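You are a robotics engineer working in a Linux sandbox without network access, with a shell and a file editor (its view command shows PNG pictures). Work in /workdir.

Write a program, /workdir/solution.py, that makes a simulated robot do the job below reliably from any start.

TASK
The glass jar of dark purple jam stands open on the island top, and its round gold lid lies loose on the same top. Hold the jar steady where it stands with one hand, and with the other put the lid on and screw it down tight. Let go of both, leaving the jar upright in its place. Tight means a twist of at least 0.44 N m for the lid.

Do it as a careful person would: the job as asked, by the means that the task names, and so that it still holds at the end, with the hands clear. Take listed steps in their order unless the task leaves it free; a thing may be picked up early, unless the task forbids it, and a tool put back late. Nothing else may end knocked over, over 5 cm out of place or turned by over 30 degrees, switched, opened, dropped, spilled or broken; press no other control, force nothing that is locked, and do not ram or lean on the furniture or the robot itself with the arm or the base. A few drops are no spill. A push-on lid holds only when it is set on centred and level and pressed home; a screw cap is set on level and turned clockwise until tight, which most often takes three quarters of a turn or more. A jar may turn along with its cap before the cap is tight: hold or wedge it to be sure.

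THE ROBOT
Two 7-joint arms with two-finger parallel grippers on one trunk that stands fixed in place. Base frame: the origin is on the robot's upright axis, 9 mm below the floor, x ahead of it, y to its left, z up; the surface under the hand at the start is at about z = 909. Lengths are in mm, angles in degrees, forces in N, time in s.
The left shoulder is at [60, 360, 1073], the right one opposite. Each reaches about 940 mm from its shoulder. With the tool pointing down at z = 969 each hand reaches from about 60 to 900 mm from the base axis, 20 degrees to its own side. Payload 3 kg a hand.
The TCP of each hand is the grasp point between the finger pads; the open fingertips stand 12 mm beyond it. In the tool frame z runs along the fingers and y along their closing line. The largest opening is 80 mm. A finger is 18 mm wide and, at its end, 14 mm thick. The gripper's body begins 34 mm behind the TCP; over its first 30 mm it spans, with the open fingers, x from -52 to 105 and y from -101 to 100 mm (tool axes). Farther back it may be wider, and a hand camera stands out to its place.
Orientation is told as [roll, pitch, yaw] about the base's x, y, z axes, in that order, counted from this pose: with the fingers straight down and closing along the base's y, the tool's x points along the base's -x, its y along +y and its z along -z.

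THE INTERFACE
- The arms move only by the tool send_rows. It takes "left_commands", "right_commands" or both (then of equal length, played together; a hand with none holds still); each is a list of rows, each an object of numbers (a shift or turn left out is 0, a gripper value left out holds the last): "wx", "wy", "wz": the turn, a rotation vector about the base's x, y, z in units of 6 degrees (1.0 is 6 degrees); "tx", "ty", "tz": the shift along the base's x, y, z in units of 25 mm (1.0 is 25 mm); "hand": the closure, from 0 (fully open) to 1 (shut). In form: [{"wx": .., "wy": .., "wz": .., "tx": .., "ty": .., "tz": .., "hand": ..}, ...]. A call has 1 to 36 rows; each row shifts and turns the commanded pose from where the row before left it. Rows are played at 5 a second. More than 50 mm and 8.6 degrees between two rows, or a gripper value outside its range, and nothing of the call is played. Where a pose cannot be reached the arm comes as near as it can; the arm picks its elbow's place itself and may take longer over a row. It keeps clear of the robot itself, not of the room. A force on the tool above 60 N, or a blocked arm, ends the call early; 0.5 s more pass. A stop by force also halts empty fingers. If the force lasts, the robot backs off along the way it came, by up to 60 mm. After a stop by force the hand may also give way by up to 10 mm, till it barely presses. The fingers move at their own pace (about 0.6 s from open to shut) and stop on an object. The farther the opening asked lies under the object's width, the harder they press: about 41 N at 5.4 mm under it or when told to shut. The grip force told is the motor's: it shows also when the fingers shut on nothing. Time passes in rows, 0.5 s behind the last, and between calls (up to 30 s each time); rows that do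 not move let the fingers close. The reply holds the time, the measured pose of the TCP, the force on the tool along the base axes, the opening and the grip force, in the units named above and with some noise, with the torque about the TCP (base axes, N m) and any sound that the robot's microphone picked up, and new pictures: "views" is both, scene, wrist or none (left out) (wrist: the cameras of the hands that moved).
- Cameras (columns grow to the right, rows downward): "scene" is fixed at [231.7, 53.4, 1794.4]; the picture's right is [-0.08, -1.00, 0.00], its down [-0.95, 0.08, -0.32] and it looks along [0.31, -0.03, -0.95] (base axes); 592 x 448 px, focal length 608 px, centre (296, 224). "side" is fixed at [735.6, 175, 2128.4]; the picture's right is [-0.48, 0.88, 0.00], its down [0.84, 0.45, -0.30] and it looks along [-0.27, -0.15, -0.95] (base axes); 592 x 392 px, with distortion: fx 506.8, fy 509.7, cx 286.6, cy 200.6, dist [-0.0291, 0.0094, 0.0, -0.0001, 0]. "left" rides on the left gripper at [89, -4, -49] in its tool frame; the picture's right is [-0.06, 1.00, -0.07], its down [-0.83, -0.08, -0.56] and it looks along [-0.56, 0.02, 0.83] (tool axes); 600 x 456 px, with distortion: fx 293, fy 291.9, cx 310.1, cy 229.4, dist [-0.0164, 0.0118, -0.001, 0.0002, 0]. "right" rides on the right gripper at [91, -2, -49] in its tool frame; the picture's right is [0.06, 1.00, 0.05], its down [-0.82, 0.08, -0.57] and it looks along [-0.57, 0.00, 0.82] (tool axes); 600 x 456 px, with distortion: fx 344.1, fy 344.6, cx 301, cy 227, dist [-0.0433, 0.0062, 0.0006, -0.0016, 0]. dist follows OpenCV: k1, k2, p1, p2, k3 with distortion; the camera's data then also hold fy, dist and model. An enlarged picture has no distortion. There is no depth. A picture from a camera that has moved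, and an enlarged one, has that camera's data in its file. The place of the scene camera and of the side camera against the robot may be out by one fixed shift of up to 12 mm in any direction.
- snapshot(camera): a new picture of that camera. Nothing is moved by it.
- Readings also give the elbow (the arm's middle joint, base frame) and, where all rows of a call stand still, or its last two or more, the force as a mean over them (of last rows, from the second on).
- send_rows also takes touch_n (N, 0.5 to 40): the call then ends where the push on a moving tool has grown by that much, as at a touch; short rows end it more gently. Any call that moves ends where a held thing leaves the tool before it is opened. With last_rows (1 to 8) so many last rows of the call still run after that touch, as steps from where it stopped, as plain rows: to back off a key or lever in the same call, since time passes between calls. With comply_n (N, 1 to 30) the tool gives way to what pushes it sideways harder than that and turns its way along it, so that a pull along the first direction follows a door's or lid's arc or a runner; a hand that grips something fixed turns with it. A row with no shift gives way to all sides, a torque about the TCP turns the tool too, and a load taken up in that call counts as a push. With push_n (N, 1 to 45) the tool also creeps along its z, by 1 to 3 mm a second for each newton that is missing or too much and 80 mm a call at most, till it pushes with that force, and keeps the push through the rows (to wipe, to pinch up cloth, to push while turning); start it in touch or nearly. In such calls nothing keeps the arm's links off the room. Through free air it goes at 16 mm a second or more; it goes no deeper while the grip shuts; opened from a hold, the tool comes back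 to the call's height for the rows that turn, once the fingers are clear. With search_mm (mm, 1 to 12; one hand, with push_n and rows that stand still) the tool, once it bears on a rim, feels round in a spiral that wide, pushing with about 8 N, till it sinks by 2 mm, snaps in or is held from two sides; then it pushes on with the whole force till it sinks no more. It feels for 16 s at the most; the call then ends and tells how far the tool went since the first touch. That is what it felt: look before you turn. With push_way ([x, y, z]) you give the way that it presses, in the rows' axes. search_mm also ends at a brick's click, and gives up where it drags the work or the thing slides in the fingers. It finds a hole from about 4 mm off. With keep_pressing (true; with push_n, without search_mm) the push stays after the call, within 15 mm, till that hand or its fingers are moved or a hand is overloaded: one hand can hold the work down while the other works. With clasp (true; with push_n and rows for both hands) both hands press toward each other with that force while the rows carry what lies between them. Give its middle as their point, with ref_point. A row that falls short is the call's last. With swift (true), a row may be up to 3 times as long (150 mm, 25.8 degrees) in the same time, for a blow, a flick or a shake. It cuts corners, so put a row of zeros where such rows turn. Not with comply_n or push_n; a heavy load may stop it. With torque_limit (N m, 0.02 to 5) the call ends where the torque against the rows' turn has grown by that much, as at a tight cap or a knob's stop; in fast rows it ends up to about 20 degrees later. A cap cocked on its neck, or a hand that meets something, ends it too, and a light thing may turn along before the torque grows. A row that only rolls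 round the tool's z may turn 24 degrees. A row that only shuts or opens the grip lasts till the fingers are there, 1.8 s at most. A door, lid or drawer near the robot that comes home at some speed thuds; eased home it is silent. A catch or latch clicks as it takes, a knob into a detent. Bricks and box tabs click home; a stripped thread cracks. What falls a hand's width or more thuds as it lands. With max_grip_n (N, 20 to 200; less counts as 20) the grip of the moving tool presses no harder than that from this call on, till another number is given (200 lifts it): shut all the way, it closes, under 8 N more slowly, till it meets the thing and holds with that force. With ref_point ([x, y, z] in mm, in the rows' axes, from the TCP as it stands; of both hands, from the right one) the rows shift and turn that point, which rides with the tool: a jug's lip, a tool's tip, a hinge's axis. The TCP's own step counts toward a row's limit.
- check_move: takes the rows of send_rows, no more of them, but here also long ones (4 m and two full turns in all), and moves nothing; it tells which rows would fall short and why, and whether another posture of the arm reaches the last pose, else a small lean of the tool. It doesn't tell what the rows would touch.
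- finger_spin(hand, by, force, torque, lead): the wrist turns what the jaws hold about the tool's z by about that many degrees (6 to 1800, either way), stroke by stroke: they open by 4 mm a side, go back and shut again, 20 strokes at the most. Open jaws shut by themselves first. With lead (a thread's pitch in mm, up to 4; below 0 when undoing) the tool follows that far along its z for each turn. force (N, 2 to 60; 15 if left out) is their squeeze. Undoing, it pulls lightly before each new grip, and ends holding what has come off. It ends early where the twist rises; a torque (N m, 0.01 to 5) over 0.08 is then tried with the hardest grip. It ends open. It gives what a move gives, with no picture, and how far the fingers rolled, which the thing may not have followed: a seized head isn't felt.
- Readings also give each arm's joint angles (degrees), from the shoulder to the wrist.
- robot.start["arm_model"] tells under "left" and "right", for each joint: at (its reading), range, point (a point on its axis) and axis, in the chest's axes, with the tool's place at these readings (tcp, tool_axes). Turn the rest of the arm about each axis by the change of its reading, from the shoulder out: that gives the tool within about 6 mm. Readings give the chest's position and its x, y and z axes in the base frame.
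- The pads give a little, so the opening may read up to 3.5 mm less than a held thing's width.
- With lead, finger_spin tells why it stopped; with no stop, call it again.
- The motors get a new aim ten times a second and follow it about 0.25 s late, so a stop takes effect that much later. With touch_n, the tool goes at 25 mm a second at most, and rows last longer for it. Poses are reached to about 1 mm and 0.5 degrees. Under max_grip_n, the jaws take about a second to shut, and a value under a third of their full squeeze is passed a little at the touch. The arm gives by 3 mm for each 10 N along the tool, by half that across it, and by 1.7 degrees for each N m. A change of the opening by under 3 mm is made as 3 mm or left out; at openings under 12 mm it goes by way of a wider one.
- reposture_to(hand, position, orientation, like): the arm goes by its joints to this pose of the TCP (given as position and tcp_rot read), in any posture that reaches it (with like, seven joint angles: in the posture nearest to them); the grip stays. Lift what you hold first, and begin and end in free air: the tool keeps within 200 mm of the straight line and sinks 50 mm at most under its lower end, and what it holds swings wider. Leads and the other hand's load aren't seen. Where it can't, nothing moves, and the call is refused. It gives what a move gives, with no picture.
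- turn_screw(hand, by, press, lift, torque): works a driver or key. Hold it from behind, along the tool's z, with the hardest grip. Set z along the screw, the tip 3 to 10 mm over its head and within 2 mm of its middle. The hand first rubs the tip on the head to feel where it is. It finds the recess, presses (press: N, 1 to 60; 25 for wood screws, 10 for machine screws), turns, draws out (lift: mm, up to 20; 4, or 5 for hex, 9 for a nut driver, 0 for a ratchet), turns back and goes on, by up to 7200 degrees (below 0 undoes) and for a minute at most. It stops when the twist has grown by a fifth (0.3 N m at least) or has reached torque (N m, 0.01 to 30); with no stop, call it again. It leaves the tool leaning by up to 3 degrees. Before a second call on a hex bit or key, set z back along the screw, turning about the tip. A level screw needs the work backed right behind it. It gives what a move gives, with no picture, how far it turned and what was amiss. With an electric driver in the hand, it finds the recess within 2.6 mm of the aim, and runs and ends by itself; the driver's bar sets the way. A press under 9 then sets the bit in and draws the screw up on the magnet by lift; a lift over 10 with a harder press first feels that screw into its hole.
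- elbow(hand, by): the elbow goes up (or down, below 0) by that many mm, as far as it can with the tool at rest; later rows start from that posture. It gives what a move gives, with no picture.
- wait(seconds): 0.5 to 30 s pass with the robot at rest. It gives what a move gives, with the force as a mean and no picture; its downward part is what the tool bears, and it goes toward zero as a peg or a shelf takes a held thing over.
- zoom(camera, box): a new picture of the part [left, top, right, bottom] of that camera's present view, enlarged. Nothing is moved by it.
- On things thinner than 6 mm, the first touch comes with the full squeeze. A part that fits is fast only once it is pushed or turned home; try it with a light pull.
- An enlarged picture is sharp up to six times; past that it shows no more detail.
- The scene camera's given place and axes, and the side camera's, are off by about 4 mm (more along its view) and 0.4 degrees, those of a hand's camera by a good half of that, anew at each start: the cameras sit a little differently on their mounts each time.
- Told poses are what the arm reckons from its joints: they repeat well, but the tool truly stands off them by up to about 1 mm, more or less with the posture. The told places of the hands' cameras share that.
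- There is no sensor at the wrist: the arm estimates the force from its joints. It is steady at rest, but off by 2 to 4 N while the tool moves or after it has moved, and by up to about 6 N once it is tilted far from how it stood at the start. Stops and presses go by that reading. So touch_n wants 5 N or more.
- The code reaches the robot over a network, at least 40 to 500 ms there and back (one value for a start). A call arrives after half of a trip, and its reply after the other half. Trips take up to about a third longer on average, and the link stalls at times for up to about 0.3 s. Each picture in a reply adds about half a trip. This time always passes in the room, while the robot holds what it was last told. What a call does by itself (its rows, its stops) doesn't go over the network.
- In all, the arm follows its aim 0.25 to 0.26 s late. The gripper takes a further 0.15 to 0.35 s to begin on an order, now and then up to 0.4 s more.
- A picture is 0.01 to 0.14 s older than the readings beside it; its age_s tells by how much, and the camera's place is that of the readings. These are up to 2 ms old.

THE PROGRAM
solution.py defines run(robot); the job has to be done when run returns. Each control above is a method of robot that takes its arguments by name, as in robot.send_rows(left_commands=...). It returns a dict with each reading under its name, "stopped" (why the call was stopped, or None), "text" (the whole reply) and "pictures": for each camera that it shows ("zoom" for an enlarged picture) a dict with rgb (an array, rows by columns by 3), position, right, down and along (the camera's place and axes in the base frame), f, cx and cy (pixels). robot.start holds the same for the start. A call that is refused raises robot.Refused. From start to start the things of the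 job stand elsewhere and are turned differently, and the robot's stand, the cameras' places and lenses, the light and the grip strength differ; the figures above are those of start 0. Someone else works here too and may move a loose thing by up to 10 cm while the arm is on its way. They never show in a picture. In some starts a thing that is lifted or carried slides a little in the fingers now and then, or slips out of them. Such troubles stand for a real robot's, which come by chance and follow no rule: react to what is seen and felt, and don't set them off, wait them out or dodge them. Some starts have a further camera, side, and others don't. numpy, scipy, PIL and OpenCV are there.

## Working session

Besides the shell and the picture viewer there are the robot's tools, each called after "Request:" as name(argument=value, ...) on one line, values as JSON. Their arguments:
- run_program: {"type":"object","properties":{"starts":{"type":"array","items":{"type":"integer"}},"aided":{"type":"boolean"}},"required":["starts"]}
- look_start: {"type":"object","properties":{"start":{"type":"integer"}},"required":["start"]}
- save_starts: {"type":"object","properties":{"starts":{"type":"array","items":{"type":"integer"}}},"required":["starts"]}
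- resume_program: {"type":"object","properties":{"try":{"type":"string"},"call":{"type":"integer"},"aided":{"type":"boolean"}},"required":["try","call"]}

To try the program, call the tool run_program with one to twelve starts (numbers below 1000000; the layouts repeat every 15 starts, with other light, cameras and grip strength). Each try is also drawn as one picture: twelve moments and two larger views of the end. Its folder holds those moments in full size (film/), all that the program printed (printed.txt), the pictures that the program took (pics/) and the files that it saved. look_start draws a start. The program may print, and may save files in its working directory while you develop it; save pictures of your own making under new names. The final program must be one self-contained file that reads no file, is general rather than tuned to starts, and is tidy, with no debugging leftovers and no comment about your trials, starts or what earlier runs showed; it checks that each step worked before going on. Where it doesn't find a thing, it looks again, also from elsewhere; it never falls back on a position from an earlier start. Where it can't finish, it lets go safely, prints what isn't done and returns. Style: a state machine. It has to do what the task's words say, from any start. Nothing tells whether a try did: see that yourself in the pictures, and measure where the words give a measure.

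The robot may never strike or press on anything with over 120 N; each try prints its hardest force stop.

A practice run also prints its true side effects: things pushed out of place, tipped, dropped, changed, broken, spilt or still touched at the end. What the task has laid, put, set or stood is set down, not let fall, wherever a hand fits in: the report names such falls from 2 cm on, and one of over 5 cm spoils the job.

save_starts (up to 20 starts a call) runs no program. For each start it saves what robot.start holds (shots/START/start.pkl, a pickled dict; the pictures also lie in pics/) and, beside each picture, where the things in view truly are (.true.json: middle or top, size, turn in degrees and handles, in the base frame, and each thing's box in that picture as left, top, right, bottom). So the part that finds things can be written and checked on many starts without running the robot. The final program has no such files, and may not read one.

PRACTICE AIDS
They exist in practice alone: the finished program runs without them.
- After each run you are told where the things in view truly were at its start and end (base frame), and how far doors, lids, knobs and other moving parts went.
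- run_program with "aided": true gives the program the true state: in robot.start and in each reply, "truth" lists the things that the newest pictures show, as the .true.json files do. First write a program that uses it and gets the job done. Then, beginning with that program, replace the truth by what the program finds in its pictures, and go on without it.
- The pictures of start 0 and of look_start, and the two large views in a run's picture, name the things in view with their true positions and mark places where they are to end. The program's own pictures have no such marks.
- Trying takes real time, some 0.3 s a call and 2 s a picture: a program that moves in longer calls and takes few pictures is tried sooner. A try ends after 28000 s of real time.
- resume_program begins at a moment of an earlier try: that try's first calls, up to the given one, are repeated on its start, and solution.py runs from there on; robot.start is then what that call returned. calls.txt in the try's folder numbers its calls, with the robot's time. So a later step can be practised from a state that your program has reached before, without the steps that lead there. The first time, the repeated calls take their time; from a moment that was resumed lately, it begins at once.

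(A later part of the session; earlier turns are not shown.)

```bash
cd /workdir; ls runs/014_start0; cat runs/014_start0/printed.txt; cut -c1-220 runs/014_start0/log.txt | head -120
```

```text
Q.pkl
calls.txt
film
film.png
log.txt
pics
printed.txt
solution.py
SEAT_LID: the lid did not meet the jar's rim
The lid went on by 274 degrees, to a twist of about 1.03 N m.
   2.4 survey.go L [400.3 199.2 1329.9] [0.0 0.0 0.1] F[0 -0 0] Mz -0.1 -0.15 w80.0 0
   2.4 survey.go R [400.3 -100.3 1329.8] [0.0 -0.1 0.0] F[-0 0 0] Mz -0.15 -0.1 w80.0 0
       pic 0 left
       pic 1 right
       found JAR [492.9 -31.1 915.8] r37.1 s0.77
       found LID [640.5 131.8 914.5] r31.2 s0.79
  10.6 take_lid.pick_up.go R [349.5 -500.5 1299.7] [0.0 -0.1 0.0] F[-0 1 1] Mz -0.12 -0.01 w80.0 0
  13.7 take_lid.pick_up.go L [640.8 131.9 1063.1] [0.0 0.0 -41.6] F[-1 -1 -0] Mz 0.09 -0.13 w80.0 0
       pic 2 left
       fit take_lid.pick_up LID n1 [643.5 131.2 914.5] r30.1 s0.72
  19.3 take_lid.pick_up.go_guarded.feel L [643.1 132.2 969.9] [0.1 -0.1 -41.5] F[0 -1 0] Mz -0.02 -0.15 w80.0 0
       pic 3 left
       fit take_lid.pick_up LID n2 [643.9 129.6 909.6] r32.0 s0.72
       fit take_lid.pick_up LID n1 [644.0 129.8 909.6] r32.0 s0.73
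       fit take_lid.pick_up LID n1 [644.0 129.5 909.6] r32.0 s0.72
  21.8 take_lid.pick_up.go L [644.1 129.4 945.9] [0.1 -0.1 -41.5] F[-1 -2 -1] Mz 0.24 -0.16 w80.0 0
  26.2 take_lid.pick_up.feel L [644.2 129.2 921.6] [0.0 -0.1 -41.5] F[-0 -0 0] Mz 0.15 -0.16 w80.0 0 stopped in row 19 (left hand): the force on the tool changed by as muc
       fit take_lid.pick_up LID n2 [643.9 129.7 909.7] r32.0 s0.72
  27.4 take_lid.pick_up.go L [644.0 129.3 922.6] [-0.3 0.3 -41.5] F[0 0 -0] Mz -0.01 -0.13 w80.0 0
  28.3 take_lid.pick_up.go L [644.0 130.5 923.6] [0.0 -0.1 -41.5] F[0 -0 -1] Mz 0.1 -0.12 w80.0 0
  29.3 take_lid.pick_up.go L [644.1 129.4 923.5] [0.0 -0.1 -41.5] F[-1 -0 -0] Mz -0.16 -0.1 w80.0 0
  31.0 take_lid.pick_up.grasp L [644.1 129.3 923.2] [0.1 -0.1 -41.5] F[-1 0 -1] Mz -0.09 -0.13 w62.6 41
  32.4 take_lid.pick_up.rise_to.go L [643.6 128.9 943.0] [0.0 -0.1 -41.5] F[-1 -1 -1] Mz -0.19 -0.13 w62.6 41
  34.2 take_lid.pick_up.rise_to.go L [643.5 129.4 1058.1] [0.0 -0.1 -41.5] F[-0 -0 -1] Mz 0.02 -0.2 w62.6 41
  37.2 take_lid.stand_by.go L [475.9 97.4 1057.9] [0.1 0.0 -127.3] F[0 -0 -1] Mz -0.04 0.03 w62.6 41
  40.8 hold_jar.go R [510.7 -169.8 1103.2] [-0.2 70.2 -83.0] F[-1 1 2] Mz 0.0 -0.04 w80.0 0
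       pic 4 right
       fit hold_jar JAR n1 [495.0 -33.6 909.3] r37.6 s0.88
  42.3 hold_jar.go R [506.6 -123.5 1014.9] [53.5 90.0 -29.3] F[-0 1 2] Mz 0.19 0.01 w80.0 0
       pic 5 right
       fit hold_jar JAR n1 [493.8 -34.0 909.3] r37.5 s0.85
       fit hold_jar JAR n2 [494.1 -33.1 908.1] r37.7 s0.84
  46.1 hold_jar.go_guarded.feel R [500.8 -88.5 973.1] [35.3 90.0 -47.6] F[0 0 1] Mz 0.26 -0.01 w80.0 0
       pic 6 right
       fit hold_jar JAR n1 [493.5 -33.1 908.1] r37.9 s0.83
       fit hold_jar JAR n3 [493.6 -32.5 907.4] r37.9 s0.84
  47.8 hold_jar.go R [498.8 -72.6 971.8] [30.1 90.0 -52.8] F[1 1 2] Mz 0.15 -0.02 w80.0 0
  48.8 hold_jar.go R [499.0 -72.8 972.9] [29.7 90.0 -52.7] F[1 1 2] Mz 0.1 -0.03 w80.0 0
  51.0 hold_jar.go_guarded.feel R [494.9 -42.7 973.1] [30.4 90.0 -51.9] F[0 -0 2] Mz 0.13 -0.03 w80.0 0
  52.5 hold_jar.grasp R [494.8 -42.6 973.0] [21.3 90.0 -61.0] F[-0 0 2] Mz 0.13 -0.03 w73.8 41
       pic 7 right
       fit hold_jar JAR n1 [493.0 -32.6 907.4] r37.9 s0.41
  54.9 seat_lid.go L [492.9 -32.6 1051.6] [0.2 0.0 -127.7] F[-0 0 -1] Mz -0.18 0.06 w62.6 41
       pic 8 left
  58.2 seat_lid.go L [493.2 -32.6 1052.1] [-0.1 0.1 -38.4] F[-1 1 -0] Mz -0.08 0.14 w62.6 42
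       pic 9 left
       fit seat_lid JAR n2 [493.8 -34.4 909.4] r37.9 s0.57
  59.7 seat_lid.go L [498.6 -29.2 1043.2] [-0.1 0.1 -37.4] F[-0 -1 0] Mz 0.09 0.21 w62.6 41
  63.1 seat_lid.feel L [498.8 -29.8 1030.5] [-0.1 0.0 -37.5] F[0 0 2] Mz 0.15 0.27 w62.6 41
  64.5 recover.withdraw.rise_to.go L [498.7 -29.6 1048.8] [-0.1 0.1 -37.4] F[-0 -0 -1] Mz -0.29 0.19 w62.6 41
  65.5 recover.withdraw.rise_to.go L [498.5 -29.6 1060.3] [-0.1 0.1 -37.4] F[-0 -1 -1] Mz -0.04 0.08 w62.6 41
  66.5 recover.withdraw.leave_jar.open R [494.8 -42.7 973.0] [31.4 90.0 -51.0] F[0 2 1] Mz 0.08 -0.04 w80.0 0
  69.0 recover.withdraw.leave_jar.go R [504.4 -123.5 973.0] [34.9 90.0 -47.5] F[0 1 1] Mz 0.11 -0.04 w80.0 0
  72.2 recover.withdraw.stand_by.go L [477.0 95.4 1060.1] [-0.2 0.1 -127.6] F[-0 0 -2] Mz -0.02 -0.1 w62.6 41
  74.0 recover.withdraw.go R [511.4 -174.7 1104.7] [0.6 89.8 -81.9] F[-1 1 1] Mz -0.16 0.06 w80.0 0
  77.8 recover.withdraw.go R [349.5 -500.1 1300.3] [-0.1 0.2 0.1] F[0 0 2] Mz -0.11 0.0 w80.0 0
  80.8 recover.withdraw.lay_down.go L [643.5 129.9 1060.0] [0.3 -0.5 -42.0] F[-0 0 -2] Mz -0.07 -0.17 w62.6 41
  87.5 recover.withdraw.lay_down.go_guarded.feel L [644.3 129.6 939.1] [0.1 -0.3 -41.6] F[-1 -1 0] Mz 0.15 -0.12 w62.6 41
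  91.0 recover.withdraw.lay_down.feel L [644.6 129.1 923.2] [0.1 -0.3 -41.6] F[-0 -0 -0] Mz 0.1 -0.12 w62.6 41 stopped in row 15 (left hand): the force on the tool changed by as muc
  92.2 recover.withdraw.lay_down.open L [644.2 129.3 923.3] [0.1 -0.3 -41.6] F[-0 0 -1] Mz 0.06 -0.13 w79.5 0
  93.6 recover.withdraw.lay_down.rise_to.go L [644.1 129.2 943.3] [0.1 -0.3 -41.6] F[-0 1 -1] Mz -0.37 -0.14 w79.5 0
  95.4 recover.withdraw.lay_down.rise_to.go L [643.9 129.9 1060.9] [0.1 -0.3 -41.6] F[-0 -1 -1] Mz -0.1 -0.07 w79.5 0
  99.4 recover.withdraw.go L [349.3 498.7 1299.2] [0.1 -0.2 0.1] F[0 -1 -1] Mz 0.05 -0.22 w79.5 0
 102.6 survey.go L [400.1 200.0 1329.5] [-0.1 0.4 -0.3] F[-0 0 -1] Mz -0.06 -0.11 w79.5 0
 102.6 survey.go R [400.1 -100.0 1329.9] [-0.1 0.2 0.1] F[-1 0 0] Mz -0.11 -0.06 w80.0 0
       pic 10 left
       pic 11 right
       found JAR [493.5 -31.4 915.6] r37.1 s0.75
       found LID [639.7 131.6 914.9] r31.1 s0.80
 109.7 take_lid.pick_up.go R [349.6 -500.6 1300.4] [0.2 -0.2 -0.3] F[1 1 1] Mz -0.07 0.02 w80.0 0
 112.7 take_lid.pick_up.go L [640.1 132.2 1063.9] [0.1 -0.2 -41.4] F[-1 -0 -1] Mz -0.03 -0.15 w79.5 0
       pic 12 left
       fit take_lid.pick_up LID n1 [643.4 131.6 914.9] r30.1 s0.73
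 118.3 take_lid.pick_up.go_guarded.feel L [642.1 132.4 971.0] [0.2 -0.1 -41.4] F[-0 -0 0] Mz 0.25 -0.13 w79.5 0
       pic 13 left
       fit take_lid.pick_up LID n2 [644.0 129.6 908.8] r32.1 s0.70
       fit take_lid.pick_up LID n1 [644.4 130.0 908.8] r32.1 s0.75
       fit take_lid.pick_up LID n1 [643.9 129.5 908.8] r32.1 s0.69
 120.7 take_lid.pick_up.go L [643.6 129.7 945.3] [0.2 -0.1 -41.4] F[0 0 0] Mz 0.05 -0.1 w79.5 0
 125.1 take_lid.pick_up.feel L [643.5 129.7 921.7] [0.0 -0.1 -41.4] F[-0 0 0] Mz 0.25 -0.04 w79.5 0 stopped in row 19 (left hand): the force on the tool changed by as muc
       fit take_lid.pick_up LID n2 [644.1 129.5 908.6] r32.2 s0.70
 126.3 take_lid.pick_up.go L [644.8 129.7 922.6] [0.0 -0.1 -41.4] F[-0 0 -0] Mz -0.11 -0.03 w79.5 0
 127.2 take_lid.pick_up.go L [643.8 128.6 923.5] [-0.3 0.2 -41.9] F[0 -0 -1] Mz -0.11 -0.15 w79.5 0
 128.2 take_lid.pick_up.go L [644.4 129.5 923.4] [0.4 0.2 -41.4] F[-1 -1 -1] Mz -0.05 -0.17 w79.5 0
 129.7 take_lid.pick_up.grasp L [644.4 129.4 923.3] [0.4 0.2 -41.4] F[-1 -1 -1] Mz -0.05 -0.17 w62.6 41
 131.1 take_lid.pick_up.rise_to.go L [644.3 129.6 944.0] [0.4 0.1 -41.4] F[-0 -1 -2] Mz -0.27 -0.17 w62.6 41
 132.9 take_lid.pick_up.rise_to.go L [644.3 129.9 1057.8] [0.4 0.2 -41.4] F[0 -0 -1] Mz -0.07 0.06 w62.6 42
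 136.3 take_lid.stand_by.go L [511.8 97.5 1057.4] [-0.4 -0.4 -142.5] F[-0 -1 -1] Mz -0.18 -0.15 w62.6 41
 140.1 hold_jar.go R [474.4 -170.3 1102.3] [-0.1 69.8 -97.8] F[-0 1 2] Mz 0.07 0.02 w80.0 0
       pic 14 right
       fit hold_jar JAR n1 [495.2 -33.7 909.4] r37.5 s0.87
 141.7 hold_jar.go R [481.9 -122.7 1013.9] [-159.4 89.6 102.3] F[0 0 2] Mz 0.14 -0.01 w80.0 0
       pic 15 right
       fit hold_jar JAR n1 [494.5 -33.8 909.4] r37.6 s0.83
       fit hold_jar JAR n2 [494.7 -34.4 910.3] r37.3 s0.84
 145.2 hold_jar.go_guarded.feel R [487.5 -89.4 975.0] [-159.5 89.6 102.8] F[0 1 1] Mz 0.14 0.12 w80.0 0
       pic 16 right
       fit hold_jar JAR n1 [493.8 -34.9 910.3] r37.2 s0.85
       fit hold_jar JAR n3 [494.3 -34.2 909.8] r37.3 s0.83
 146.9 hold_jar.go R [489.3 -74.1 974.3] [-45.2 90.0 -142.9] F[0 2 0] Mz 0.18 0.11 w80.0 0
 147.9 hold_jar.go R [487.9 -74.3 973.3] [-48.6 90.0 -146.8] F[1 1 1] Mz 0.16 0.12 w80.0 0
 148.9 hold_jar.go R [489.3 -74.8 974.4] [-44.2 90.0 -142.0] F[1 2 1] Mz 0.19 0.12 w80.0 0
 151.1 hold_jar.go_guarded.feel R [492.1 -44.2 973.1] [-50.1 90.0 -147.9] F[1 1 2] Mz 0.16 0.11 w80.0 0
 152.6 hold_jar.grasp R [492.0 -44.2 973.3] [-40.2 90.0 -137.9] F[1 1 2] Mz 0.06 0.11 w73.1 41
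       pic 17 right
       fit hold_jar JAR n1 [494.3 -34.3 909.8] r37.3 s0.42
 154.9 seat_lid.go L [494.1 -33.7 1051.7] [0.4 0.1 -142.9] F[0 0 -0] Mz -0.12 0.11 w62.6 40
       pic 18 left
 158.4 seat_lid.go L [494.2 -35.6 1052.0] [-0.2 0.0 -52.8] F[-1 0 -1] Mz -0.08 0.09 w62.6 41
       pic 19 left
       fit seat_lid JAR n2 [494.4 -33.4 910.6] r37.3 s0.58
 159.8 seat_lid.go L [499.6 -29.2 1044.1] [-0.2 0.0 -52.8] F[-0 -1 -2] Mz 0.02 0.04 w62.6 41
 163.4 seat_lid.feel L [500.6 -29.5 1030.8] [-0.2 0.0 -52.8] F[0 -1 -1] Mz 0.19 0.06 w62.6 41 stopped in row 14 (left hand): the force on the tool changed by as muc
 164.4 seat_lid.go L [500.3 -29.4 1035.3] [0.2 0.3 -52.8] F[0 -0 -2] Mz -0.15 0.05 w62.6 41
 165.4 seat_lid.go L [494.3 -33.2 1033.5] [-0.2 0.0 -52.8] F[-1 -1 -0] Mz 0.01 0.1 w62.6 41
 166.4 seat_lid.go L [494.4 -33.2 1033.6] [-0.1 0.0 -52.8] F[-0 -1 -0] Mz 0.02 0.15 w62.6 41
 167.4 seat_lid.go L [495.5 -34.3 1033.7] [0.2 -0.4 -53.3] F[-0 -1 -1] Mz 0.03 0.07 w62.6 41
 170.7 seat_lid.feel L [494.2 -34.2 1022.9] [0.2 -0.3 -53.3] F[1 -0 0] Mz 0.14 0.03 w62.6 41 stopped in row 14 (left hand): the force on the tool changed by as muc
 171.9 screw.regrip.open L [494.1 -34.2 1022.9] [0.2 -0.3 -53.3] F[-0 0 0] Mz 0.15 0.05 w76.6 0
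 172.9 screw.regrip.go L [494.3 -34.2 1022.9] [-0.1 0.0 -52.8] F[0 0 0] Mz 0.11 0.06 w76.6 0
```

```bash
cd /workdir; cut -c1-170 runs/014_start0/log.txt | sed -n '121,200p'
```

```text
 174.6 screw.regrip.grasp L [494.2 -34.2 1022.9] [-0.1 0.0 -52.8] F[0 1 0] Mz 0.11 0.11 w62.6 41
 178.0 screw.turn L [493.4 -34.4 1022.2] [-0.1 0.1 -136.6] F[-1 3 6] Mz 0.09 0.04 w62.6 41
 179.4 screw.regrip.open L [493.2 -34.3 1022.2] [-0.1 0.1 -136.5] F[-0 1 -1] Mz 0.11 0.1 w76.6 0
 182.4 screw.regrip.go L [494.8 -34.5 1019.3] [0.1 0.0 -52.9] F[1 -1 -1] Mz 0.13 0.15 w76.6 0
 183.3 screw.regrip.go L [494.0 -33.4 1021.2] [0.1 0.0 -52.9] F[-0 -1 -1] Mz -0.03 0.2 w76.6 0
 184.3 screw.regrip.go L [493.9 -34.4 1022.2] [0.1 0.0 -52.9] F[-0 -0 -0] Mz -0.1 0.12 w76.6 0
 186.2 screw.regrip.grasp L [494.5 -34.4 1022.4] [0.1 0.0 -53.0] F[-0 -1 -1] Mz 0.02 0.13 w62.1 41
 189.6 screw.turn L [493.7 -34.4 1021.4] [0.2 0.0 -136.9] F[-4 -1 5] Mz -0.05 0.03 w62.1 41
 191.7 screw.regrip.open L [493.3 -34.3 1021.4] [0.2 0.0 -136.7] F[-0 -0 -0] Mz -0.02 0.17 w77.0 0
 194.6 screw.regrip.go L [495.2 -34.2 1018.3] [-0.4 -0.1 -53.1] F[1 -0 -1] Mz 0.06 0.08 w77.0 0
 195.6 screw.regrip.go L [494.2 -33.7 1021.0] [-0.1 0.2 -52.7] F[-1 -2 -1] Mz -0.24 0.06 w77.0 0
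 197.3 screw.regrip.grasp L [494.0 -33.7 1020.9] [0.3 0.0 -52.6] F[0 -2 0] Mz -0.08 0.17 w62.7 41
 200.7 screw.turn L [494.0 -34.1 1019.9] [0.3 0.2 -136.7] F[-3 2 7] Mz 0.11 0.1 w62.7 41
 202.7 screw.regrip.open L [493.7 -33.7 1019.9] [0.3 0.2 -136.7] F[0 0 -0] Mz 0.03 0.28 w76.6 0
 205.7 screw.regrip.go L [494.4 -34.5 1017.5] [-0.3 -0.2 -52.8] F[0 -2 -0] Mz -0.13 0.11 w76.6 0
 206.7 screw.regrip.go L [494.4 -33.4 1019.3] [0.1 0.2 -52.9] F[0 -2 0] Mz -0.2 0.1 w76.6 0
 207.7 screw.regrip.go L [494.4 -34.4 1020.4] [0.1 0.2 -52.9] F[1 -1 0] Mz -0.14 0.11 w76.6 0
 209.4 screw.regrip.grasp L [494.3 -34.2 1020.4] [0.0 0.2 -52.9] F[1 -2 0] Mz -0.2 0.15 w62.9 41
 211.9 screw.turn L [494.8 -34.2 1020.0] [0.1 -0.1 -72.5] F[-1 -0 1] Mz -0.2 -0.03 w62.9 41 stopped in row 10 (left hand): the torque grew by the amount asked; th
 212.9 tighten.regrip.open L [494.9 -34.3 1020.0] [0.0 -0.1 -72.5] F[0 -1 -1] Mz -0.2 0.06 w77.0 0
 214.1 tighten.regrip.go L [493.8 -34.2 1020.0] [0.0 -0.1 -63.0] F[0 -1 -0] Mz 0.09 0.15 w77.0 0
 215.8 tighten.regrip.grasp L [494.5 -33.7 1019.8] [0.0 -0.1 -63.0] F[2 -2 -0] Mz -0.05 0.12 w62.4 40
 217.3 tighten L [494.7 -33.7 1019.8] [-0.1 -0.1 -63.9] F[1 -1 0] Mz 0.13 -0.22 w62.4 41
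 218.9 tighten L [494.5 -33.8 1019.9] [-0.2 0.1 -64.6] F[2 -2 -0] Mz 0.66 -0.68 w62.4 41
 220.5 tighten L [494.7 -33.8 1020.0] [-0.4 0.0 -65.5] F[3 -3 -0] Mz 1.08 -0.81 w62.4 41
 221.5 release.open L [494.1 -33.9 1019.7] [0.1 -0.2 -67.5] F[-0 -1 -1] Mz 0.19 -0.09 w80.0 0
 222.9 release.rise_to.go L [493.9 -34.0 1040.2] [0.1 -0.2 -67.5] F[-0 -2 -0] Mz -0.16 -0.06 w80.0 0
 223.9 release.rise_to.go L [493.9 -34.4 1059.2] [0.1 -0.2 -67.5] F[0 -0 -2] Mz 0.01 0.03 w80.0 0
       pic 20 left
       fit release LID n1 [494.9 -34.6 1004.5] r32.2 s0.79
 225.2 release.leave_jar.open R [492.0 -44.1 973.4] [-8.8 90.0 -107.9] F[-0 1 2] Mz 0.01 0.01 w80.0 0
 227.6 release.leave_jar.go R [482.0 -122.4 973.3] [-0.5 90.0 -99.5] F[1 4 1] Mz 0.13 0.01 w80.0 0
       pic 21 right
       fit release JAR n1 [494.7 -34.9 910.6] r37.3 s0.67
 228.5 release.withdraw.open L [493.8 -34.4 1059.2] [0.1 -0.2 -67.5] F[-0 -0 -2] Mz 0.0 0.12 w80.0 0
 229.3 release.withdraw.open R [482.0 -122.3 973.2] [-4.6 90.0 -103.6] F[1 3 1] Mz 0.13 0.01 w80.0 0
 230.1 release.withdraw.leave_jar.open R [482.0 -122.3 973.2] [-3.8 90.0 -102.8] F[1 3 1] Mz 0.13 0.01 w80.0 0
 232.9 release.withdraw.stand_by.go L [512.2 96.0 1059.2] [0.1 0.1 -142.6] F[0 -2 -0] Mz -0.16 -0.08 w80.0 0
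 234.7 release.withdraw.go R [475.2 -173.3 1104.5] [-5.2 90.0 -104.2] F[0 2 1] Mz -0.05 0.1 w80.0 0
 238.8 release.withdraw.go R [350.1 -500.0 1300.1] [0.2 -0.1 0.0] F[-0 1 1] Mz 0.03 -0.02 w80.0 0
 243.2 release.withdraw.go L [350.2 500.8 1300.3] [0.0 0.3 -0.1] F[0 -1 -1] Mz -0.13 -0.06 w80.0 0
```

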